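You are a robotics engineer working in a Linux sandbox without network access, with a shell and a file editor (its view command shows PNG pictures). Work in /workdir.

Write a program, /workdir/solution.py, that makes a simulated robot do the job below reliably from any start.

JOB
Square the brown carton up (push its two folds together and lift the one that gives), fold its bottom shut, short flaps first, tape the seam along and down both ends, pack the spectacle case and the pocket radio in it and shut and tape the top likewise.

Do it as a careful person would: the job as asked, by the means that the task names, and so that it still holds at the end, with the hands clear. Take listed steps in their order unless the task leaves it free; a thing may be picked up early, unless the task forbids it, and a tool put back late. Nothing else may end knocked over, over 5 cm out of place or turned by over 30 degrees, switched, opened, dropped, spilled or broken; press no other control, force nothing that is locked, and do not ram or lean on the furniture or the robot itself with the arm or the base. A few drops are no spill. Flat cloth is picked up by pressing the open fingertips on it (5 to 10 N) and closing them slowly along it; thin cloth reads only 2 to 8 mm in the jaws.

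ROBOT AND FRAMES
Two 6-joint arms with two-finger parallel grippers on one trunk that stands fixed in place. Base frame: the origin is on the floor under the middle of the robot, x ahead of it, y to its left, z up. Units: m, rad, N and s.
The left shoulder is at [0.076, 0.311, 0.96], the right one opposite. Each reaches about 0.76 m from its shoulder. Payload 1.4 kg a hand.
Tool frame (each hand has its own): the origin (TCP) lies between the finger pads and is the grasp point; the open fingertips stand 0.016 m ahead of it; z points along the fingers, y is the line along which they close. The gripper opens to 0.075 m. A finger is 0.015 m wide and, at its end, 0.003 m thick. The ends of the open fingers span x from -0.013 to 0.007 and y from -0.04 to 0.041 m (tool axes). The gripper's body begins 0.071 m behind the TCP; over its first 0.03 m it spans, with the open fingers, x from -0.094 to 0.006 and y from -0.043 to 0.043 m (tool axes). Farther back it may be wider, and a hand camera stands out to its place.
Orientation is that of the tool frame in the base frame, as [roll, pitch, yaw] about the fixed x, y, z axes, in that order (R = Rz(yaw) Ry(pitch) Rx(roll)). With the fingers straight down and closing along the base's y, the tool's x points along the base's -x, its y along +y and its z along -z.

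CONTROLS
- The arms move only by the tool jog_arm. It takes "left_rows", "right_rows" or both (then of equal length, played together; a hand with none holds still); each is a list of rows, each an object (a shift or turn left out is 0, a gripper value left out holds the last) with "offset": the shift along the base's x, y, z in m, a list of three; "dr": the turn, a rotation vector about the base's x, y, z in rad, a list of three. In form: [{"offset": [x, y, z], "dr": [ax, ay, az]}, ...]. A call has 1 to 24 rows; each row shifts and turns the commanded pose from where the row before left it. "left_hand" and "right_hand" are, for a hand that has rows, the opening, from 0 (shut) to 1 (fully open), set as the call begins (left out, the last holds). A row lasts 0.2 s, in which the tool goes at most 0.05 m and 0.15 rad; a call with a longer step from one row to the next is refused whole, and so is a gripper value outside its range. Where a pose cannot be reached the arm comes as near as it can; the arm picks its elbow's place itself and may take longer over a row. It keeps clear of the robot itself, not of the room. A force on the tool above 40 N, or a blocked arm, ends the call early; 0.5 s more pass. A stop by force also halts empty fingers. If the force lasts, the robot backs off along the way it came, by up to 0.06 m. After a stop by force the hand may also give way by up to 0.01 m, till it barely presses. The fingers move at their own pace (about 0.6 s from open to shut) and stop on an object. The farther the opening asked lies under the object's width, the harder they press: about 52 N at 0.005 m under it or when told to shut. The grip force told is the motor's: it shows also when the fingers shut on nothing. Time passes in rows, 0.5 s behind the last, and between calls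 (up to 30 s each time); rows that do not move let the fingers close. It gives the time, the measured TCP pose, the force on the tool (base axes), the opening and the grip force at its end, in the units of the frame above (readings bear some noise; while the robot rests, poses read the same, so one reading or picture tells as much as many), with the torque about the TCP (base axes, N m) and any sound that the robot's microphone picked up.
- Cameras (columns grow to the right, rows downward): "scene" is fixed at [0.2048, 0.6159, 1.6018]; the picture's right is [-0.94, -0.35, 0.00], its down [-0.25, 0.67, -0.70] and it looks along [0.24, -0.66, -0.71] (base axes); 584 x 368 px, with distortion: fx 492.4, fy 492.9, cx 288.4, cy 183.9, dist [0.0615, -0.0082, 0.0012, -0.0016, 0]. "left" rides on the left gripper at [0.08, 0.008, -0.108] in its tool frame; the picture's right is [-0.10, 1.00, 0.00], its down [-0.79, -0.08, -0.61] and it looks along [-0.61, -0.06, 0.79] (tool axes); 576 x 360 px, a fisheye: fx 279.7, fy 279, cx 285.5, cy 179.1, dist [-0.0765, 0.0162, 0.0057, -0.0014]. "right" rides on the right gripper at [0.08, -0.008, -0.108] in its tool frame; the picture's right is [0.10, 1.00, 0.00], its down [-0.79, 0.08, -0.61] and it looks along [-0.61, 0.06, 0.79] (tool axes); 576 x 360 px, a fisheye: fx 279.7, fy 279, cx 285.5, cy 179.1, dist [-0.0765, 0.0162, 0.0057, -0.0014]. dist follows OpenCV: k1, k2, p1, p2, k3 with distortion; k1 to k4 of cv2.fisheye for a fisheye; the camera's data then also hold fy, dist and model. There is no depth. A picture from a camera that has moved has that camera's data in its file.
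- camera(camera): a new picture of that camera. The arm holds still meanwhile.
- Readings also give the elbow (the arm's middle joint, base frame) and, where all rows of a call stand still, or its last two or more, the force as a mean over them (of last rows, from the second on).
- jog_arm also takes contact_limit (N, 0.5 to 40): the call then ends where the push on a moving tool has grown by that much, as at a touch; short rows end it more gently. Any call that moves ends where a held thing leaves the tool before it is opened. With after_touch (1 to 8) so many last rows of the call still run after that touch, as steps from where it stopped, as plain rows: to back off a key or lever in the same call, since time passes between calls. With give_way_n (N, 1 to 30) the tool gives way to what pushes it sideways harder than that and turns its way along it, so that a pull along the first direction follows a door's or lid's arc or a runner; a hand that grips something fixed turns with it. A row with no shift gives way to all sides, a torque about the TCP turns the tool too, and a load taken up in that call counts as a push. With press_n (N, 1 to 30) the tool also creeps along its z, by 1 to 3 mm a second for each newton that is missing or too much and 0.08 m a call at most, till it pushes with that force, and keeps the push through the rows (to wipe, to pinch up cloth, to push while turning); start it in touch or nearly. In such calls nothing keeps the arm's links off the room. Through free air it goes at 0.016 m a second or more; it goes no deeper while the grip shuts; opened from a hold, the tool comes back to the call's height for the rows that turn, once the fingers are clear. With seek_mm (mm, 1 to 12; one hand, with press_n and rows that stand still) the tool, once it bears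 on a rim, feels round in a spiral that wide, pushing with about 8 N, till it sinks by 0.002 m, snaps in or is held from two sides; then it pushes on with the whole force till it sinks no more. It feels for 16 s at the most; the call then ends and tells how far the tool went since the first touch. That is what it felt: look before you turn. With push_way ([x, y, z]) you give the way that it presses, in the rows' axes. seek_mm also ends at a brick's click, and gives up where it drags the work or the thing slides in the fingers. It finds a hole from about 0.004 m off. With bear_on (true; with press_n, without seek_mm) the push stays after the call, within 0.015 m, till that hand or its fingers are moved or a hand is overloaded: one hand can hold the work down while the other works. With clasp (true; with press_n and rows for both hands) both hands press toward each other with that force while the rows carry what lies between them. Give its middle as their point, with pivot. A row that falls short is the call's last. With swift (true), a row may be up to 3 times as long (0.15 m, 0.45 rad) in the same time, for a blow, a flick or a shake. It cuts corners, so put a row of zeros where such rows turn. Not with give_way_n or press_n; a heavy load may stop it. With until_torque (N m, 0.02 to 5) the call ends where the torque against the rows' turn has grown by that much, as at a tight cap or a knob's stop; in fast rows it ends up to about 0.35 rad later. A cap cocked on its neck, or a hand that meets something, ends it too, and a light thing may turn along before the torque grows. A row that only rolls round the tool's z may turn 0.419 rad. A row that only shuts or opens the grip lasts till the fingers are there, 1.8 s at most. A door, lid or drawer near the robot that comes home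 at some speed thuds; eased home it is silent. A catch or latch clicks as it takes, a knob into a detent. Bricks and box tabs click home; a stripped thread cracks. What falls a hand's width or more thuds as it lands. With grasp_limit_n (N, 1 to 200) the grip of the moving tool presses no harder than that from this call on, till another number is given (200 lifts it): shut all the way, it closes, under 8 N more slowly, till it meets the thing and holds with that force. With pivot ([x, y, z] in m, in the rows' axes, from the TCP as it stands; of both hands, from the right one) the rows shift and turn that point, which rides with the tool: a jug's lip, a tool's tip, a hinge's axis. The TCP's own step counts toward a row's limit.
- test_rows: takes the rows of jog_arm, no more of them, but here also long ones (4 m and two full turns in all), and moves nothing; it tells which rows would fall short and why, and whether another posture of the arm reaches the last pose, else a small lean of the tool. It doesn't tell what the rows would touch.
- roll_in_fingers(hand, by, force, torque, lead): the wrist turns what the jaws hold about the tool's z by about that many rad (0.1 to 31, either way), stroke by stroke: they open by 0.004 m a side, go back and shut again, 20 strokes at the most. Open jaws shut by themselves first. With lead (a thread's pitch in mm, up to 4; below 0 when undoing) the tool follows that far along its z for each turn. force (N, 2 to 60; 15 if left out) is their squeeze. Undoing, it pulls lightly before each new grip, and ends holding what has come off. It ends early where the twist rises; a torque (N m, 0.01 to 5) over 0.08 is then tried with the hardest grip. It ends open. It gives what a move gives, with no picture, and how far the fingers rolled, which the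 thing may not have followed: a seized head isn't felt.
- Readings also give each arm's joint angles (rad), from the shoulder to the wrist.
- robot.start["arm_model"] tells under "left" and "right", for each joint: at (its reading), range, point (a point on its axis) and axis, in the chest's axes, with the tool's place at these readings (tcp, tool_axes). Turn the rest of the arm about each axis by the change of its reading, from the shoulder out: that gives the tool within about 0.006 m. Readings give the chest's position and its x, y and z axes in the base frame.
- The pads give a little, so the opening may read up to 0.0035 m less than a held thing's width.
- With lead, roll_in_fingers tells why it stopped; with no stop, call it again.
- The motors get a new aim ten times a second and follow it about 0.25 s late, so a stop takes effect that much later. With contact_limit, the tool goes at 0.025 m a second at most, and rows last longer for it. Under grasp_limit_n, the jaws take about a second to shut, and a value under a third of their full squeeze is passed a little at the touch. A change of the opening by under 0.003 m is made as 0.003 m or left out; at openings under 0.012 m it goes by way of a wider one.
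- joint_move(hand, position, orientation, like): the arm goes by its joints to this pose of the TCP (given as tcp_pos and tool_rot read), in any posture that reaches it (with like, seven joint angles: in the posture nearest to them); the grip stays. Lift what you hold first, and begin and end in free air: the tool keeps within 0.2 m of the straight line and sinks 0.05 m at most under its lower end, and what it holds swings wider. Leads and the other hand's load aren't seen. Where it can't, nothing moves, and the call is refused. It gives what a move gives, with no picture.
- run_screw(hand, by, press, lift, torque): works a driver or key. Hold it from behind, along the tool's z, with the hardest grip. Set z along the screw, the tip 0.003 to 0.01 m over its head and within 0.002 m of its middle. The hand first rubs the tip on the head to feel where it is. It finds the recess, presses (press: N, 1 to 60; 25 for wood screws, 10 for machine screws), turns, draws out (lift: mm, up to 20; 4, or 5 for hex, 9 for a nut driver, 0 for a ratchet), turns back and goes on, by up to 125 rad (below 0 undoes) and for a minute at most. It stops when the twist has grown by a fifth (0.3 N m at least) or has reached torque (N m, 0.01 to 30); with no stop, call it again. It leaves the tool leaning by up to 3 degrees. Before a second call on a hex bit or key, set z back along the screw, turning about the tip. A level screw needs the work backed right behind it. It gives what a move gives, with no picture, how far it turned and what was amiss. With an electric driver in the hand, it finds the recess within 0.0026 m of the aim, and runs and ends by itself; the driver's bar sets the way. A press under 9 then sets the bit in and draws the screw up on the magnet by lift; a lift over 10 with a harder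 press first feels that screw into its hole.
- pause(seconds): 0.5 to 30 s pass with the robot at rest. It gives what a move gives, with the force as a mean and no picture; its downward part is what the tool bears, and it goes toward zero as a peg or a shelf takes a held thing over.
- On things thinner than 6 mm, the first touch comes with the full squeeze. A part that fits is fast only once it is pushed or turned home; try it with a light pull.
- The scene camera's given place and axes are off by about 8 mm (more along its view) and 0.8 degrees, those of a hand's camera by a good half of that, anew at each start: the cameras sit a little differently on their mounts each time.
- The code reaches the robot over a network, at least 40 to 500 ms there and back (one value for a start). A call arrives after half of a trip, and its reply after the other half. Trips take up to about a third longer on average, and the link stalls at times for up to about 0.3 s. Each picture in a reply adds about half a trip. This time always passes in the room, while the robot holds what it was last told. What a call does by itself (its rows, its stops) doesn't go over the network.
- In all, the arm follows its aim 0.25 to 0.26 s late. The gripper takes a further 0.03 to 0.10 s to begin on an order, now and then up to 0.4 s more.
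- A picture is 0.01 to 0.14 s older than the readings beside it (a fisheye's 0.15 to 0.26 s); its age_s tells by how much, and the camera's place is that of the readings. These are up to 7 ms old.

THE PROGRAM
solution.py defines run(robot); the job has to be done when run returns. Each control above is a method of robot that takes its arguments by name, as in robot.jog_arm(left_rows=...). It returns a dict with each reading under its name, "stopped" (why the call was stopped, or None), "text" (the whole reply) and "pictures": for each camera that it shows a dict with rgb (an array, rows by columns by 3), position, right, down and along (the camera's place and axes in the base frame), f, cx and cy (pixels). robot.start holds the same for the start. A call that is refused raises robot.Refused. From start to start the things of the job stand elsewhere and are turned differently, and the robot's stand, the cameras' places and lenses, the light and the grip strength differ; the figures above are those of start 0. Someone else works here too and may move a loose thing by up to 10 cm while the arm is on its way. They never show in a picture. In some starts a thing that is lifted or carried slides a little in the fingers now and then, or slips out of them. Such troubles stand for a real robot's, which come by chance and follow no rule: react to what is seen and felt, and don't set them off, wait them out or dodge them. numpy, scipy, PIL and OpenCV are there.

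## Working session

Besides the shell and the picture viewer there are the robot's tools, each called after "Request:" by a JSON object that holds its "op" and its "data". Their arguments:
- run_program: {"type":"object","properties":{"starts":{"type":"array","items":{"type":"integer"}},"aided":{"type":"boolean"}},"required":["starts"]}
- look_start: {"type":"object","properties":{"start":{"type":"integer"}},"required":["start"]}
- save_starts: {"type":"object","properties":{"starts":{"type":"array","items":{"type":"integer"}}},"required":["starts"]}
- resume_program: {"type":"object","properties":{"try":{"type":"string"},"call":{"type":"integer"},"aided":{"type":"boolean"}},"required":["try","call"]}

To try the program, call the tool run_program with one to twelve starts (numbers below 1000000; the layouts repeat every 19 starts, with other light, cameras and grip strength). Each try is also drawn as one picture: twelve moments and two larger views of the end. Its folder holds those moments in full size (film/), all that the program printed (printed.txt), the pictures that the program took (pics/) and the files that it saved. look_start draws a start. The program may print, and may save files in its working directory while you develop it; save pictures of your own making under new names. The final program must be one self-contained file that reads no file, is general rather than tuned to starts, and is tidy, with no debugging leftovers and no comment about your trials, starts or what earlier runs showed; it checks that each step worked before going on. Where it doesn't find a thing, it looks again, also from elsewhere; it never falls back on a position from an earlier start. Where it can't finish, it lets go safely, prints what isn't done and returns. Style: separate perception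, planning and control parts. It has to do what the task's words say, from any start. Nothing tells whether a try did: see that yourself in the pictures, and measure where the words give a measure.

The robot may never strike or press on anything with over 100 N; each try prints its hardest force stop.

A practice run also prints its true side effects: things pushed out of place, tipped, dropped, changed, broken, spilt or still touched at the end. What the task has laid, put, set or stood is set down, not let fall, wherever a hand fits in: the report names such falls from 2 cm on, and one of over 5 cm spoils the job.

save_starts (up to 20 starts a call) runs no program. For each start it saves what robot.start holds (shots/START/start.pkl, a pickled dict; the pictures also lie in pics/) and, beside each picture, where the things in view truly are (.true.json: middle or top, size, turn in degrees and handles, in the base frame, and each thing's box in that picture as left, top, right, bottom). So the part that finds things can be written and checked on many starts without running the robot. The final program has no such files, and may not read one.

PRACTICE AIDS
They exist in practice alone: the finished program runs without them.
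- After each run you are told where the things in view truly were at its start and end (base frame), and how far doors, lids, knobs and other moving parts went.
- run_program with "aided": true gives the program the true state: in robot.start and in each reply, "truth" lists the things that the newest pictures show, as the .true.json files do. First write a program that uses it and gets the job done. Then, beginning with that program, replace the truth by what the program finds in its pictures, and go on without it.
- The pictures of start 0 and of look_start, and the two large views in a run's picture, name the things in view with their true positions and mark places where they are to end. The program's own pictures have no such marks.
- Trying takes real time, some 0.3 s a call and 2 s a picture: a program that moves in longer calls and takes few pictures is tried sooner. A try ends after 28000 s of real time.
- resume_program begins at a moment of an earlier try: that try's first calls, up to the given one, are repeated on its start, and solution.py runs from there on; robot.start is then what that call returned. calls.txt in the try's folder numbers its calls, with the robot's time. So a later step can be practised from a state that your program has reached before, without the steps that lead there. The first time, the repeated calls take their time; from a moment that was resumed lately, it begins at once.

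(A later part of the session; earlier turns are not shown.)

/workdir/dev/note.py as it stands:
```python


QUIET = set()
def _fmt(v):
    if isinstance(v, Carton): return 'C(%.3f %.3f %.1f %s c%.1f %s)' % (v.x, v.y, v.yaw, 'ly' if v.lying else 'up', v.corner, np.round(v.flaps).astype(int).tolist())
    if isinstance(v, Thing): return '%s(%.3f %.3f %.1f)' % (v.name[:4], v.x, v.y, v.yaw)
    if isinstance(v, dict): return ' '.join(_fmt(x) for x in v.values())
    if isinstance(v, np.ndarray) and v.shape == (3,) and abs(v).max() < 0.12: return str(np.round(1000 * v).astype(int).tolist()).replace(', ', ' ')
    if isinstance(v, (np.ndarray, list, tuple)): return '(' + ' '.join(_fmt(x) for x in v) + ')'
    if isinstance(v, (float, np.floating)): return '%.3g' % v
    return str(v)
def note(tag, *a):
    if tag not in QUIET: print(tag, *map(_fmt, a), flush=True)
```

```bash
cd /workdir; wc -l dev/src/*; cat dev/go.sh dev/build.sh; ls runs | tail -5
```

```text
   140 dev/src/1_geometry.py
   104 dev/src/2_robot.py
   342 dev/src/3_things.py
   331 dev/src/4_perception.py
   740 dev/src/5_planning.py
   255 dev/src/6_control.py
   604 dev/src/7_skills.py
   227 dev/src/8_job.py
  2743 total
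#!/bin/bash
# go.sh [-s 'stop step'] [-r runs/NNN_startS/state_C.pkl] [extra hook files]: dev build
cd /workdir; : > /tmp/opt.py
while getopts "s:r:" o; do case $o in
 s) echo "STOP = '$OPTARG'" >> /tmp/opt.py;;
 r) python -c "import base64,zlib;print('RESUME =',repr(base64.b64encode(zlib.compress(open('$OPTARG','rb').read()))))" >> /tmp/opt.py;;
esac; done; shift $((OPTIND-1))
cat dev/src/*.py dev/note.py dev/hook.py /tmp/opt.py "$@" > solution.py; python -m py_compile solution.py
#!/bin/bash
# build.sh [hook files]: dev build with notes; build.sh final: strips them
cd /workdir/dev
if [ "$1" = final ]; then cat src/*.py | grep -v '^ *note(' > ../solution.py; else cat src/*.py note.py "$@" > ../solution.py; fi
089_start34
090_start34
091_start34
092_start34
093_start34
```

```bash
cd /workdir; cat dev/src/8_job*
```

```text
# ======================================================================================================================
# The job
# ======================================================================================================================
class Job(Worker):
    """The steps of the job, made of the skills. Each step goes on from the state that the things are found in."""
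    TRIES = 4

    def __init__(self, robot):
        super().__init__(robot)
        self.gun_home, self.tray_home, self.prisings = None, None, 0

    def open_up(self):
        """Gets the flat carton's folds apart; each time with the fingertips held in another way."""
        for _ in range(3):
            target = squaring_place(self.world)
            if target.apart(self.world.carton) < 0.01:
                break
            self.drag(target)
            self.check(Carton.name)
        self.prisings += 1
        self.prise(min(19 + self.prisings, 23), Squaring.PRISING_ATTITUDES[(self.prisings - 1) % 3])

    def square_up(self):
        for _ in range(6):
            corner = self.world.carton.corner
            if corner > 86:
                return
            self.open_up() if corner < 6.5 else self.erect(4)
            self.check(Carton.name)
        raise Trouble('the carton does not stay square')

    def stand_up(self, place):
        if self.world.carton.lying:
            target = place(replace(self.world.carton, lying=False), self.world)
            self.move_carton(lambda carton, world: upending_place(carton, world, target))
            self.upend(target)
            if self.check(Carton.name).lying:
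                raise Trouble('the carton does not stand')

    def move_carton(self, place):
        """Slides the carton to the place that a plan gives for it, unless it is there."""
        target = place(self.world.carton, self.world)
        for within in (0.02, 0.03, 0.03):
            if self.world.carton.apart(target) < within:
                return
            self.shift(target)
            self.check(Carton.name)

    def fold_long_flaps(self):
        """Creases each long flap by itself, then folds both right down together so that they stay half shut."""
        for wall in (FAR, NEAR):
            if self.world.carton.flaps[wall] < 20:
                self.stand_by('right', self.world.carton)
                self.crease(wall)
        if min(self.check(Carton.name).flaps[NEAR:]) < 20:
            raise Trouble('a long flap springs back up')
        self.move_carton(taping_place)
        self.fold({'left': Stroke(FAR, -0.003, 90), 'right': Stroke(NEAR, 0.003, 90)})
        self.arms.wait(4)
        note('peek', 'held')
        self.let_go(*HANDS)
        self.world.put(self.world.carton.folded({NEAR: 50, FAR: 50}), self.world.carton.folded({NEAR: 30, FAR: 30}))
        if min(self.check(Carton.name).flaps[NEAR:]) < 42:
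            raise Trouble('the long flaps do not stay folded')

    def fold_bottom(self):
        if max(self.world.carton.flaps[NEAR:]) < 20:
            self.move_carton(folding_place)
            self.fold(*({'left': Stroke(LEFT, side, 154), 'right': Stroke(RIGHT, side, 154)} for side in (-0.04, 0)))
            self.arms.wait(8)
            note('peek', 'held')
            self.let_go(*HANDS)
            self.world.put(self.world.carton.folded({LEFT: 90, RIGHT: 90}))
        self.fold_long_flaps()

    def fold_top(self):
        if max(self.world.carton.flaps[NEAR:]) < 20:
            self.move_carton(folding_place)
            self.fold(*({'left': Stroke(LEFT, side, 157), 'right': Stroke(RIGHT, -0.033, 106, 6)} for side in (-0.04, 0)))
            self.arms.wait(8)
            note('peek', 'held')
            self.let_go('left')
            self.world.put(self.world.carton.folded({LEFT: 92}))
            self.crease(FAR)
            self.let_go('right')
            self.world.put(self.world.carton.folded({RIGHT: 90}))
        self.fold_long_flaps()

    def park_gun(self):
        """Turns the tape gun on the table so that it can be taken for taping."""
        def plan(gun, carrying):
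            if self.gun_home is None:
                self.gun_home, self.world.reserved = gun, gun.hull()
            return parking_place(gun, carrying, self.world.carton, self.world)

        self.move_gun(plan)

    def return_gun(self):
        if self.gun_home:
            self.move_gun(lambda gun, carrying: resting_place(self.gun_home, carrying, self.world), self.gun_home)

    def seal(self):
        if not self.tape_laid:
            if not self.arms.load['right']:
                self.move_carton(lambda carton, world: taping_place(carton, world, 0.3))
                self.take('right', TAPING, 0.1)
            self.tape()
        self.empty_hands()
        taped, self.tape_laid = self.is_taped(), False
        if not taped:
            raise Trouble('the seam is not seen to be taped')

    def turn_over(self):
        if not self.world.carton.lying:
            self.move_carton(tipping_place)
            self.tip_over()
            if not self.check(Carton.name).lying:
                raise Trouble('the carton does not lie on its side')

    def move_tray(self, target):
        for within in (0.001, 0.025, 0.025):
            if self.world.things[Tray.name].apart(target) < within:
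                return
            self.slide_tray(target)
            self.check(Tray.name)
        raise Trouble('the tray does not get to its place')

    def make_room(self):
        """Slides the tray aside if it is in the way of the work."""
        tray, target = self.world.things[Tray.name], tray_place(self.world)
        if target is not tray:
            self.tray_home = self.tray_home or tray
            self.move_tray(target)
            for item in self.world.items:
                self.check(item.name)

    def return_tray(self):
        if self.tray_home:
            self.world.reserved = self.tray_home.hull()
            self.move_carton(clear_place)
            self.stand_by('right', self.world.carton)
            self.move_tray(self.tray_home)

    def berth(self, name):
        """Sees to it that an item lies in the carton where it should. Gives it."""
        for drawings_left in (2, 1, 0):
            item = self.inspect(name)
            if not self.world.carton.holds(item):
                raise Trouble(f'the {name} is not in the carton')
            if is_berthed(item, self.world.carton) or not drawings_left:
                return item
            self.draw_to_berth(item)

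    def pack(self, name):
        if name in self.world.things and self.world.otherwise[name]:
            self.check(name)
        if name in self.world.things and not self.world.carton.holds(self.world.things[name]):
            self.move_carton(lambda carton, world: packing_place(carton, world, 0.4))
            self.stand_by('right', self.world.carton)
            self.packing = packing_for(self.world.things[name], self.world.carton, self.world.surroundings(name))
            self.take('left', self.packing.grasp, 0.08)
        if self.arms.load['left']:
            self.stand_in_carton()
        item = self.berth(name)
        if name in self.slipped:
            self.stand_anew(item)
            self.berth(name)
        del self.world.things[name]

    def empty_hands(self):
        for hand in HANDS:
            if self.arms.load[hand]:
                self.lay_back(hand)

    def clear_hands(self):
        """Takes the hands back to where they began."""
        self.go({hand: Aim(*read_pose(self.arms.robot.start, hand), at=ZERO) for hand in HANDS}, OPEN)

    def steps(self):
        return [('finding the things', self.survey),
                ('making room', self.make_room),
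                ('squaring the carton up', self.square_up),
                ('standing it bottom up', lambda: self.stand_up(folding_place)),
                ('folding the bottom shut', self.fold_bottom),
                ('laying the tape gun ready', self.park_gun),
                ('taping the bottom', self.seal),
                ('turning the carton over', self.turn_over),
                ('standing it on its bottom', lambda: self.stand_up(packing_place)),
                ('packing the spectacle case', lambda: self.pack(Case.name)),
                ('packing the pocket radio', lambda: self.pack(Radio.name)),
                ('folding the top shut', self.fold_top),
                ('taping the top', self.seal),
                ('putting the tape gun back', self.return_gun),
                ('putting the tray back', self.return_tray),
                ('taking the hands clear', self.clear_hands)]

    def persist(self, step):
        """Does a step; where it goes wrong, frees the hands, looks again and tries anew. Tells whether it got done."""
        for attempt in range(self.TRIES):
            try:
                if attempt:
                    self.recover()
                    if Carton.name in self.world.things:
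                        self.check(Carton.name)
                step()
                return True
            except Trouble as trouble:
                note('TROUBLE', trouble)
                print(f'Trouble: {trouble}.')
        return False

    def give_up(self):
        """Lets go safely and leaves the tape gun and the tray where they belong."""
        for step in (self.recover, self.empty_hands, self.return_gun, self.return_tray, self.clear_hands):
            self.persist(step)


def run(robot):
    job = Job(robot)
    steps = job.steps()
    for number, (name, step) in enumerate(steps):
        note('STEP', name)
        if not job.persist(step):
            job.give_up()
            print('Not done: ' + '; '.join(name for name, _ in steps[number:]) + '.')
            return
    print('The carton is packed and taped.')
```

```bash
cd /workdir; cat dev/src/7_skills*
```

```text
# ======================================================================================================================
# Skills
# ======================================================================================================================
class Worker:
    """The single things that the robot can do at this table. Each looks before it touches and checks what came of it."""

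    def __init__(self, robot):
        self.world, self.arms = World(), Arms(robot, Calibration())
        self.eyes = Eyes(self.arms, self.world)
        self.holding, self.taken, self.slipped, self.packing, self.tape_laid = {}, {}, set(), None, False

    # ---------------------------------------------------------------------------------------------- going and looking
    def go(self, aims, gap=None, boxes=None):
        """Takes the hands to their aims, first the one whose aim is freer of the other arm."""
        def freedom(hand):
            spheres = ARMS[hand].spheres(ARMS[hand].solve(*aims[hand].pose())[0], self.arms.shape(hand))
            return room(spheres, [], self.arms.spheres(OTHER[hand]))[spheres[:, 2] > TABLE + 0.06].min()

        for hand in sorted(aims, key=freedom, reverse=True):
            self.arms.travel(hand, aims[hand], boxes or self.world.obstacles(), gap)

    def survey(self):
        unseen = [span((0.2, -0.9, 0.7), (1.2, 0.6, 0.81)), span((0.57, -0.9, 0.7), (1.2, 0.6, 1.01))]
        views = []
        for eyes, targets in ((((0.27, 0.15, 1.15), (0.27, -0.42, 1.15)), (0.03, -0.4)),
                              (((0.33, 0.0, 1.1), (0.35, -0.6, 1.1)), (0.12, -0.55)),
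                              (((0.35, 0.33, 1.1), (0.3, -0.22, 1.12)), (0.22, -0.22))):
            for hand, eye, y in zip(HANDS, eyes, targets):
                aim = viewpoint(hand, np.array([0.5, y, TABLE]), np.array(eye), unseen, self.arms.spheres(OTHER[hand]))
                self.go({hand: aim}, OPEN, unseen)
            views += self.eyes.shoot() if views else self.eyes.first_views()
            if self.eyes.survey(views):
                return
        raise Trouble('not all things of the job were found')

    def lookout(self, hand, thing, offset, boxes=()):
        """An aim from which the hand's camera sees a thing; the offset is ahead, outward and up from it."""
        eye = thing.centre + np.multiply(offset, [1, -SIDES[hand], 1])
        return viewpoint(hand, thing.centre, eye, [*self.world.obstacles(), *thing.hull(), *boxes],
                         self.arms.spheres(OTHER[hand]))

    def stand_by(self, hand, carton):
        """Takes an idle hand to where it sees the carton and leaves room round it and above it."""
        kept_free = Box(carton.place + TABLE * UP, yawed(carton.yaw), np.array([0.2, 0.18, 0.42]))
        self.go({hand: self.lookout(hand, carton, (-0.1, 0.4, 0.24), [kept_free])})

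    def free_hands(self):
        return [hand for hand in HANDS if hand not in self.holding and not self.arms.load[hand]]

    def inspect(self, name):
        """Finds a thing anew, with the free hands' cameras taken to one good viewpoint after another.

        The carton is looked at from both sides, a smaller thing by the hand on its side, an item also in the carton.
        """
        thing, carton = self.world.things[name], self.world.carton
        nearer = 'left' if thing.y > -0.2 or carton.holds(thing) else 'right'
        hands = [hand for hand in self.free_hands() if name == Carton.name or hand == nearer]
        outlooks = [(thing, offset) for offset in ((-0.17, 0.2, 0.24), (-0.05, 0.24, 0.2), (-0.2, 0.13, 0.32))]
        if isinstance(thing, Item) and carton.shut:
            inward = [(carton, (-0.03, 0.03, 0.27)), (carton, (-0.01, 0.0, 0.32))]
            outlooks = inward + outlooks if carton.holds(thing) else outlooks + inward
        for target, offset in outlooks:
            for hand in hands:
                self.go({hand: self.lookout(hand, target, offset)})
            if self.eyes.locate(name, self.eyes.shoot()):
                return self.world.things[name]
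        raise Trouble(f'the {name} is not to be seen as it should be')

    def check(self, name):
        """Finds a thing anew, from where the cameras are if that will do. Gives it."""
        return self.world.things[name] if self.eyes.locate(name, self.eyes.shoot()) else self.inspect(name)

    def approach(self, name, plan, gap):
        """Takes the hands to the first aims of a plan for a thing, anew if the thing proves to be elsewhere.

        The plan gives those aims and the rest of itself; this gives that rest.
        """
        confirmed = None
        for _ in range(5):
            thing = self.world.things[name]
            aims, rest = plan(thing)
            self.go(aims, gap)
            if self.holding or self.eyes.locate(name, self.eyes.shoot()) or thing is confirmed:
                if thing.apart(self.world.things[name]) < 0.02:
                    return rest
            else:
                confirmed = self.inspect(name)
                for hand in set(self.free_hands()) - set(aims):
                    self.stand_by(hand, self.world.carton)
        raise Trouble(f'the {name} does not stay where it is')

    def recover(self):
        """Frees the hands after something has gone wrong. A thing that is still in the fingers stays there."""
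        arms, world = self.arms, self.world
        self.holding.clear()
        arms.wait(1)
        for hand in HANDS:
            grasp = arms.load[hand]
            if grasp and not arms.grips(hand, grasp.kind):
                held, arms.load[hand] = arms.held(hand), None
                thing = grasp.kind(*held.centre[:2], bearing(held.axes[:, 0]))
                world.put(thing, *thing.fallen())
                self.slipped.add(thing.name)
            arms.aim[hand], arms.bias[hand] = Aim(*arms.pose(hand), at=ZERO), np.zeros(6)
        arms.send({hand: [arms.aim[hand]] for hand in HANDS}, 0.01)
        boxes = [box for thing in world.things.values() for box in thing.parts()]
        for hand in HANDS:
            if not arms.load[hand] and arms.gap(hand) > 0.001:
                arms.grip(hand, min(arms.gap(hand) + 0.015, OPEN), grasp_limit_n=200)
            if room(arms.spheres(hand), world.obstacles()).min() < 0.025:
                shift = way_out(hand, *arms.pose(hand), arms.shape(hand), boxes, arms.spheres(OTHER[hand]))
                arms.send({hand: [arms.aim[hand].moved(shift)]}, 0.012)

    # ---------------------------------------------------------------------------------------------------- squaring up
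    def drag(self, target):
        """Slides the flat carton to a place under two fingertips. The pressing arms flex, so they aim a little short."""
        def spot(hand, carton):
            return carton.place + {'left': -0.145, 'right': 0.12}[hand] * carton.along + (TABLE + 3 * CARD) * UP

        def plan(carton):
            boxes = self.world.surroundings()
            axes = {hand: attitude(hand, [spot(hand, carton) + 0.05 * UP, spot(hand, carton), spot(hand, target)],
                                   [0, 0, 1], [boxes] * 3, tilt=30)[0] for hand in HANDS}
            return {hand: Aim(spot(hand, carton) + 0.05 * UP, axes[hand](0)) for hand in HANDS}, axes

        def aims_at(share, up=0.0, force=6.0):
            there = carton.toward(target.at(target.place - 0.007 * heading(-15), target.yaw + 2), share)
            points = {hand: spot(hand, there) + landed[hand] + up * UP for hand in HANDS}
            return {hand: Aim(points[hand], axes[hand](share), -force * UP).bearable(hand, 0.055) for hand in HANDS}

        axes = self.approach(Carton.name, plan, 0.0)
        carton, landed = self.world.carton, dict.fromkeys(HANDS, ZERO)
        self.arms.reach(aims_at(0, 0.015, 0), within=0.005)
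        landed = {hand: error * [1, 1, 0] for hand, error in self.arms.track(aims_at, [0, 0], 0.012, UP).items()}
        note('drag', 0, *landed.values())
        shares = [*np.linspace(0, 1, 2 + int(carton.apart(target) / 0.02)), 1]
        for first, last in zip(shares, shares[1:]):
            errors = self.arms.track(aims_at, np.linspace(first, last, 4)[1:], feel=UP)
            note('drag', last, *errors.values())
        self.arms.sweep(lambda up: aims_at(1, up, 0), [0, 0.05])
        self.world.put(carton.toward(target, 1))

    def prise(self, push, attitude):
        """Pushes the flat carton's folds together till the right one lifts, and lets it sink back as far as it will."""
        def plan(carton):
            squaring = Squaring(carton, attitude)
            return {'left': squaring.backing(0, 0, 0.04), 'right': squaring.prising(0, 0.032, 0.04)}, None

        def beside(off, force=0.0):
            return {'left': squaring.backing(0, force=0.5 * force * along - 6 * UP),
                    'right': squaring.prising(0, off, 0, -force * along - 3 * UP)}

        def pushing(corner):
            force = np.interp(corner, [12, 25, 45], [push, 11, 6])
            way = unit(squaring.left_fold + 0.08 * along - squaring.right_fold(corner))
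            return {'left': squaring.backing(corner, force=0.9 * force * along - 6 * UP),
                    'right': squaring.prising(corner, force=force * way)}

        def easing(corner):
            return {'left': squaring.backing(30, force=2 * along - 3 * UP),
                    'right': squaring.prising(corner, 0.004 + 0.02 * (45 - corner) / 30)}

        self.approach(Carton.name, plan, 0.0)
        squaring, along = Squaring(self.world.carton, attitude), self.world.carton.along
        self.world.put(squaring.raised(11), squaring.raised(2), squaring.raised(30))
        self.arms.reach({hand: aim.moved(0.012 * UP) for hand, aim in beside(0.032).items()})
        self.arms.sweep(beside, [0.032], 0.006)
        self.arms.sweep(lambda force: beside(0, force), [6], 0.008)
        self.arms.sweep(pushing, [2], 0.01)
        self.arms.sweep(pushing, np.linspace(2, 14, 8))
        self.arms.sweep(pushing, np.linspace(16, 45, 14))
        self.arms.sweep(easing, np.linspace(42, 14, 8))
        self.arms.send({'left': [squaring.backing(20, 0.004, 0.006), squaring.backing(20, 0.015, 0.04)],
                        'right': [squaring.prising(14, 0.035), squaring.prising(14, 0.035, 0.04)]})

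    def erect(self, seconds):
        """Raises the walls past square and holds them there, so that they spring back to square."""
        def plan(carton):
            squaring = Squaring(carton)
            return {'left': squaring.backing(carton.corner, 0, 0.04),
                    'right': squaring.ramping(carton.corner, 0.042, 0.01)}, None

        def raising(corner):
            push = np.interp(corner, [12, 45, 90, 110, 125], [8, 4, 3, 1, 0])
            down = np.interp(corner, [12, 30, 70, 90, 125], [0, 1, 3, 4, 5])
            return {'left': squaring.backing(corner, force=0.8 * push * along - np.interp(corner, [45, 90], [6, 3]) * UP),
                    'right': squaring.ramping(corner, force=-push * along - down * UP)}

        self.approach(Carton.name, plan, 0.0)
        corner, along, squaring = self.world.carton.corner, self.world.carton.along, Squaring(self.world.carton)
        self.world.put(*map(squaring.raised, (106, 80, 55, 30, 11)))
        self.arms.reach({'left': squaring.backing(corner, 0, 0.012), 'right': squaring.ramping(corner, 0.032)})
        self.arms.send({'left': [squaring.backing(corner, force=-6 * UP)], 'right': [squaring.ramping(corner, 0.005)]}, 0.006)
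        self.arms.sweep(raising, [corner], 0.01)
        self.arms.sweep(raising, np.linspace(corner, 106, 2 + int((106 - corner) / 4)))
        self.arms.send({'left': [squaring.backing(90, 0.008, 0.005), squaring.backing(90, 0.025, 0.035)]})
        self.go({'left': self.lookout('left', squaring.raised(135), (-0.15, 0.26, 0.24))},
                boxes=self.world.surroundings() + self.world.carton.parts())
        self.arms.send({'right': [raising(corner)['right'] for corner in np.linspace(108, 140, 11)]})
        self.arms.wait(seconds)
        self.arms.send({'right': [squaring.ramping(corner, force=-UP) for corner in np.linspace(135, 110, 6)]
                        + [squaring.ramping(110 - back, 0.0007 * back, 0.0007 * back) for back in range(4, 41, 5)]})
        self.world.put(*map(squaring.raised, (88, 60, 30, 11)))

    def feel_pinch(self, what):
        if not 0.001 < self.arms.gap('left') < 2 * CARD:
            raise Trouble(f'the {what} is not between the fingers')

    def upend(self, target):
        """Stands the lying carton up at a place, with its near mouth on top."""
        def plan(carton):
            upending = Upending(carton, target).choose_pinch(self.world.surroundings())
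            return {'left': upending.astride(Upending.BACK)}, upending.pinch

        self.stand_by('right', min(self.world.carton, target, key=lambda carton: carton.y))
        arms, pinch = self.arms, self.approach(Carton.name, plan, Upending.GAP)
        upending = Upending(self.world.carton, target, pinch)
        arms.reach({'left': upending.astride(0.048)}, within=0.004)
        arms.send({'left': [upending.astride(0), upending.aim(0).moved(0.008 * UP, 0.4 * UP)]}, 0.012)
        arms.grip('left', 0.0, 7, grasp_limit_n=30)
        note('upend', 0, arms.gap('left'))
        self.feel_pinch('flap')
        self.world.put(target, upending.carton, replace(target, lying=True))
        for first in np.arange(0.04, 1, 0.12):
            errors = arms.track(lambda share: {'left': upending.aim(share, force=0.7 * (share < 0.95) * UP)},
                                np.linspace(first, first + 0.12, 5)[1:])
            note('upend', first + 0.12, arms.gap('left'), errors)
        arms.grip('left', 0.03, grasp_limit_n=200)
        arms.send({'left': [upending.aim(1, back) for back in (0.01, 0.06)]})

    # ------------------------------------------------------------------------------ moving the carton between two tips
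    def clasp(self, way, outcome, stops, force, spin, apart=END):
        """Takes the carton between two fingertips on opposite walls, each `apart` from its middle, and moves them.

        For a carton and a share of the move, `way` gives the point between the tips, their yaw and the carton's boxes.
        For a carton, `outcome` gives what it should be after the move. The hands turn by the rotation vector `spin`.
        """
        def spot(hand, carton, share, half):
            middle, yaw, _ = way(carton, share)
            return middle + SIDES[hand] * half * heading(yaw)

        def plan(carton):
            shares, offs = (0, 0, 0.25, 0.5, 0.75, 1, 1), (0.035, 0.005, 0.005, 0.005, 0.005, 0.005, 0.035)
            scenes = [way(carton, share)[2] + self.world.surroundings() for share in shares]
            points = {hand: [spot(hand, carton, share, apart + off) for share, off in zip(shares, offs)] for hand in HANDS}
            along = np.array([heading(way(carton, share)[1]) for share in shares])
            axes = {hand: attitude(hand, points[hand], shares, scenes, ways=-side * along, spin=spin)[0]
< truncated lines 248-354 >
...angles = np.linspace(start, Creasing.DEEPEST, 7)
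        for first, last in zip(angles, [*angles[1:], angles[-1]]):
            errors = arms.track(lambda angle: {'left': creasing.aim(angle, force=-3 * cos(angle) * UP)},
                                np.linspace(first, last, 4)[1:])
            lag = np.degrees(norm(turn_between(arms.pose('left')[1], creasing.aim(last).axes)))
            note('crease', last, arms.gap('left'), errors, lag, arms.reading['left_force'])
        arms.wait(4)
        note('peek', 'creased')
        arms.sweep(lambda angle: {'left': creasing.aim(angle)}, np.linspace(Creasing.DEEPEST, Creasing.RESTING, 6))
        arms.grip('left', 0.02, grasp_limit_n=200)
        arms.send({'left': [creasing.aim(Creasing.RESTING, back) for back in (0.01, 0.06)]})
        self.world.put(self.world.carton.folded({wall: Creasing.RESTING}))

    def let_go(self, *hands):
        """Takes the hands off what they hold, back the way they came."""
        self.arms.send({hand: self.holding.pop(hand) for hand in hands})

    # ------------------------------------------------------------------------------------------- taking and laying down
    def pick_up(self, hand, grasp, thing, skewed):
        """Grips a thing from close before it, in a grasp or a skewed form of it, and lifts it a little."""
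        self.arms.reach({hand: skewed.on(thing)}, 0.012, 0.004)
        self.arms.grip(hand, 0.0, 8, grasp_limit_n=thing.SQUEEZE)
        note('gap', self.arms.gap(hand))
        if not self.arms.grips(hand, thing):
            raise Trouble(f'the {thing.name} is not in the fingers as it should be')
        self.arms.load[hand], self.taken[hand] = grasp, thing
        self.slipped.discard(thing.name)
        del self.world.things[thing.name]
        self.arms.track(lambda up: {hand: skewed.on(thing, up)}, [0, 0.015, 0.03], 0.01)

    def take(self, hand, grasp, rise):
        """Goes to a thing, grips it and lifts it. Gives the thing as it lay."""
        def plan(thing):
            skewed = grasp.skewed(hand, thing, self.world.obstacles(thing.name))[0]
            return {hand: skewed.before(thing)}, skewed

        skewed, thing = self.approach(grasp.kind.name, plan, grasp.opening), self.world.things[grasp.kind.name]
        self.arms.reach({hand: skewed.before(thing, 0.05)})
        self.pick_up(hand, grasp, thing, skewed)
        self.arms.send({hand: [skewed.on(thing, rise)]})
        return thing

    def lay(self, hand, thing, grasp):
        """Lowers the thing in the hand on to its place from a little above that, and opens the fingers."""
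        self.arms.reach({hand: grasp.on(thing, 0.015)}, 0.012, 0.004)
        self.arms.send({hand: [grasp.on(thing), grasp.on(thing, 0, -thing.WEIGHT * UP)]}, 0.005)
        self.arms.load[hand] = None
        self.arms.send({hand: [grasp.on(thing, -0.002)]}, 0.005)
        self.arms.grip(hand, thing.width + (0.03 if isinstance(thing, Gun) else 0.01))
        self.world.put(thing)
        self.arms.send({hand: [grasp.on(thing, 0.01), grasp.on(thing, 0.08)]}, 0.015)

    def lay_back(self, hand):
        """Lays the thing in the hand down where it was taken."""
        thing = self.taken[hand]
        grasp = self.arms.load[hand].skewed(hand, thing, self.world.obstacles())[0]
        self.go({hand: grasp.on(thing, 0.08)})
        self.lay(hand, thing, grasp)

    def move_gun(self, plan, *places):
        """Carries the tape gun low over the table, in a grasp that also suits these places, to where a plan has it."""
        if self.arms.load['right']:
            self.lay_back('right')
        carrying = carrying_for([self.check(Gun.name), *places], self.world)
        gun = self.take('right', carrying, 0.03)
        target, start = plan(gun, carrying), self.arms.aim['right']
        skew = turn_between(carrying.on(gun).axes, start.axes)

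        def aims_at(share):
            tcp, axes = carrying.on(gun.toward(target, share), 0.03).pose()
            return {'right': Aim(tcp, turned(skew * (1 - share)) @ axes, at=ZERO)}

        self.arms.track(aims_at, np.linspace(0, 1, 9))
        self.lay('right', target, carrying)
        if self.check(Gun.name).apart(target) > 0.03:
            raise Trouble('the tape gun does not lie where it should')

    def slide_tray(self, target):
        """Pinches the tray's rim and slides the tray to a place, with what is in it."""
        def plan(tray):
            pinch = pinch_for([tray, target], self.world)[0]
            return {'left': pinch.on(tray, 0.09)}, pinch

        arms, pinch = self.arms, self.approach(Tray.name, plan, RIM_PINCHES[0].opening)
        tray = self.world.things[Tray.name]
        arms.reach({'left': pinch.on(tray, 0.025)})
        arms.send({'left': [pinch.on(tray, 0.004), pinch.on(tray, 0, -3 * UP)]}, 0.006)
        arms.grip('left', 0.0, 7, grasp_limit_n=200)
        note('rim', arms.gap('left'), arms.point('left', pinch.on(tray).at) - tray.centre)
        self.feel_pinch('rim')
        for item in self.world.items:
            self.world.put(tray.carries(item, target), item)
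        self.world.put(target, tray)
        for first, last in pairwise([*np.linspace(0, 1, 2 + int(tray.apart(target) / 0.025)), 1]):
            errors = arms.track(lambda share: {'left': pinch.on(tray.toward(target, share))},
                                np.linspace(first, last, 4)[1:], feel=UP)
            note('slide', last, errors, arms.gap('left'), arms.reading['left_force'])
        arms.grip('left', 0.02)
        arms.send({'left': [pinch.on(target, 0.01), pinch.on(target, 0.09)]}, 0.015)

    def stand_in_carton(self):
        """Stands the item in the left hand in its place in the carton."""
        packing, grasp = self.packing, self.arms.load['left']
        self.approach(Carton.name, lambda carton: ({'left': grasp.on(packing.way(carton)[0])}, None), None)
        over, within, there = packing.way(self.world.carton)
        for aim in (grasp.on(over), grasp.on(within), grasp.on(there, 0.055)):
            self.arms.reach({'left': aim}, within=0.004)
        self.set_down(over, within, there)

    def set_down(self, over, within, there):
        """Lays the item in the left hand down in the carton, and takes the hand out along a packing's way."""
        grasp = self.arms.load['left']
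        self.lay('left', there, grasp)
        self.world.put(replace(there, lean=0.0), *there.fallen())
        self.arms.send({'left': [grasp.on(within), grasp.on(over)]})

    def stand_anew(self, item):
        """Takes an item that has fallen into the carton up again, and stands it there."""
        carton, boxes = self.world.carton, self.world.surroundings(item.name)
        self.slipped.discard(item.name)
        self.packing = packing = max(PACKINGS[type(item)], key=lambda packing: packing.ease(packing.way(carton), boxes))
        grasp, (over, within, there) = packing.grasp, packing.way(carton)
        lying = packing.retaking(item, carton)
        self.stand_by('right', carton)
        self.go({'left': grasp.on(over)}, item.width + 0.016)
        for aim in (grasp.on(over), grasp.on(within), grasp.on(lying, 0.055)):
            self.arms.reach({'left': aim}, within=0.004)
        self.pick_up('left', grasp, lying, grasp)
        self.set_down(over, within, there)

    def draw_to_berth(self, item):
        """Draws an item that lies in the carton to its berth under a fingertip."""
        hand, aim = drawing_for(item, self.world.carton, self.world.surroundings(item.name))
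        self.stand_by(OTHER[hand], self.world.carton)
        self.go({hand: aim(0).moved(0.14 * UP)}, 0.0)
        for up in (0.14, 0.07, 0.012):
            self.arms.reach({hand: aim(0).moved(up * UP)}, within=0.005)
        for share in (0, 0.25, 0.5, 0.75, 1, 1):
            self.arms.track(lambda _: {hand: aim(share).moved(ZERO, -4 * UP)}, range(2), 0.008, UP)
        self.arms.send({hand: [aim(1).moved(up * UP) for up in (0, 0.02, 0.14)]})
        self.world.put(item, *item.fallen())

    # --------------------------------------------------------------------------------------------------------- taping
    def sight_gun(self):
        """Holds the tape gun beyond the carton's right end and looks how it sits in the fingers."""
        carton = self.world.carton
        self.go({'right': Seam(carton, self.arms.load['right']).rolling(0.19, 0.05, 80)})
        for back, aside, up in ((0.08, 0.0, 0.2), (0.05, -0.08, 0.16), (0.12, 0.05, 0.25)):
            eye = carton.top - back * carton.along + aside * carton.across + up * UP
            target = carton.top + 0.17 * carton.along + 0.1 * UP
            self.go({'left': viewpoint('left', target, eye, self.world.obstacles(), self.arms.spheres('right'))}, OPEN)
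            if self.eyes.locate_load('right', self.eyes.shoot(('left', 'scene'))):
                return
        raise Trouble('the tape gun is not to be seen in the fingers')

    def press_shut(self):
        """Presses both long flaps down with the left hand's open fingers, and keeps them there."""
        self.approach(Carton.name, lambda carton: ({'left': Seam(carton).pressing(0.075)}, None), 0.05)
        arms, carton, seam = self.arms, self.world.carton, Seam(self.world.carton)
        arms.reach({'left': seam.pressing(0.055)})
        for up, force in ((0.04, 1), (0.025, 5), (0.007, 8)):
            arms.send({'left': [seam.pressing(up, -force * UP)] * 2}, 0.01)
        error = arms.send({'left': [seam.pressing(0.003, 1.5 * seam.along - 11 * UP).bearable('left', 0.095)]})['left']
        note('pressing', error @ seam.carton.axes)
        self.holding['left'] = [seam.pressing(0, -4 * UP), seam.pressing(0.02), seam.pressing(0.03).moved(-0.04 * seam.along)]
        self.world.put(carton.folded(dict.fromkeys(range(4), 90)), carton)
        if abs(error[2]) > 0.012:
            raise Trouble('the long flaps do not shut')

    def start_tape(self, roller):
        """Sticks the tape low on the right end wall, and draws it up and over the edge."""
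        along, wall, over, low = roller.seam.along, Seam.WALL, Seam.OVER, Seam.LOW
        roller.roll((0.18, 0.03, 80), (0.17, -0.02, 80), step=0.02)
        for push in (4.5, 5.5, 6.5):
            roller.roll_each([(place, low, 80) for place in (0.155, 0.145, 0.135)], step=0.02)
            sounds = roller.roll_each([(wall, low, 80, -force) for force in (2, 3.5, push)], feel=along, step=0.007)
            sounds += roller.roll_each([(wall, up, 80, -push, 1) for up in (-0.035, -0.022)], feel=along)
            if 'rip' in sounds and 'snap' not in sounds:
                break
            roller.roll((wall, -0.022, 80), (0.155, -0.022, 80))
        else:
            raise Trouble('the tape does not stick')
        sounds = roller.roll((wall, -0.01, 80, -4.5, 1), feel=along)
        sounds += roller.roll((wall, -0.005, 80, -2, 1), (wall, 0.004, 80, -1, 1), (0.119, over, 80, -1, 0),
                              (0.105, over, 80, -1, -2), (0.1, over, 80, -1, -4), feel=UP)
        return sounds + roller.roll_each([(place, over, 79, -1, -6) for place in (0.085, 0.07)], feel=UP)

    def run_tape(self, roller):
        """Draws the tape along the seam; the left hand makes way and holds the carton down from the side."""
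        seam, over = roller.seam, Seam.OVER
        steadying = Seam(self.world.carton, seam.grasp).steadying(self.world.surroundings())
        self.let_go('left')
        self.go({'left': steadying.moved(seam.aside)}, 0.0)
        dips = ((0.06, 70), (0.045, 61), (0.03, 52), (0.005, 45), (-0.02, 40), (-0.045, 37), (-0.07, 35))
        sounds = roller.roll_each([(place, over, dip, -1, -7) for place, dip in dips], feel=UP)
        self.arms.reach({'left': steadying.moved(0.02 * UP)}, within=0.01)
        self.arms.send({'left': [steadying.moved(ZERO, -force * UP).bearable('left', 0.095) for force in (2, 10)]}, 0.01)
        self.holding['left'] = [steadying, steadying.moved(0.02 * UP), steadying.moved(seam.aside + 0.02 * UP)]
        sounds += roller.roll((-0.088, over, 33, -1, -5), feel=UP)
        return sounds + roller.roll((-0.105, over, 31, -1, -5), (-0.11, over, 30, -1, -2), feel=UP, heed=0)

    def end_tape(self, roller):
        """Takes the roller over the carton's left edge, further if it hangs on that, and down the end wall."""
        along, sounds = roller.seam.along, ''
        for _ in range(3):
            sounds += roller.roll((-0.122, 0.011, 30, -1, -1), (-0.132, 0.003, 29, -1, -1), (-0.131, -0.014, 28, 0, -1),
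                                  feel=UP, heed=0)
            if roller.error[2] < 0.009:
                pushes = ((-0.016, 3), (-0.018, 4.5), (-0.025, 4.5), (-0.035, 4.5))
                return sounds + roller.roll_each([(-Seam.WALL, up, 28, push, -1) for up, push in pushes], feel=along)
            roller.felt = roller.felt - 0.008 * along
        raise Trouble('the roller does not get over the edge')

    def cut_tape(self, roller):
        """Tilts the tape gun on the left end wall till its blade cuts the tape, and takes it just off the wall."""
        wall, low = Seam.WALL, Seam.LOW
        stations = [(low, 28, 4.5), *((low, dip, 3.5) for dip in (36, 44, 52, 58)), (low + 0.012, 60, 2), (-0.02, 62, 1)]
        for up, dip, push in stations:
            if 'snap' in roller.roll((-wall, up, dip, push, -1), feel=roller.seam.along):
                roller.roll((-wall, up, dip), (-wall - 0.012, up, dip))
                return
        if 'snap' not in roller.roll((-wall, up, dip), (-0.15, -0.04, 60), (-0.16, 0.02, 60)):
            raise Trouble('the tape is not cut')

    def tape(self):
        """Draws tape from the gun in the right hand up the carton's right end, along its seam and down its left end."""
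        self.sight_gun()
        self.press_shut()
        roller = Roller(self.arms, Seam(self.world.carton, self.arms.load['right']))
        sounds = self.start_tape(roller) + self.run_tape(roller) + self.end_tape(roller)
        self.cut_tape(roller)
        self.tape_laid = 'snap' not in sounds
        self.let_go('left')
        roller.roll((-0.15, -0.02, 50), (-0.15, 0.05, 50))
        if not self.tape_laid:
            raise Trouble('the tape has parted on the way')

    def is_taped(self):
        """Looks whether the flaps stay shut and tape covers the whole seam."""
        for offset in ((-0.17, 0.2, 0.24), (-0.08, 0.14, 0.3)):
            for hand in HANDS:
                self.go({hand: self.lookout(hand, self.world.carton, offset)})
            views = self.eyes.shoot()
            if self.eyes.locate(Carton.name, views):
                seen, taped = taped_spots([self.eyes.calibration.correct(view) for view in views], self.world.carton)
                note('taped', ''.join('T' if t else 'x' if s else '.' for s, t in zip(seen, taped)))
                if min(self.world.carton.flaps[NEAR:]) > 75 and taped.sum() >= max(seen.sum() - 1, 8):
                    return True
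        return False
```

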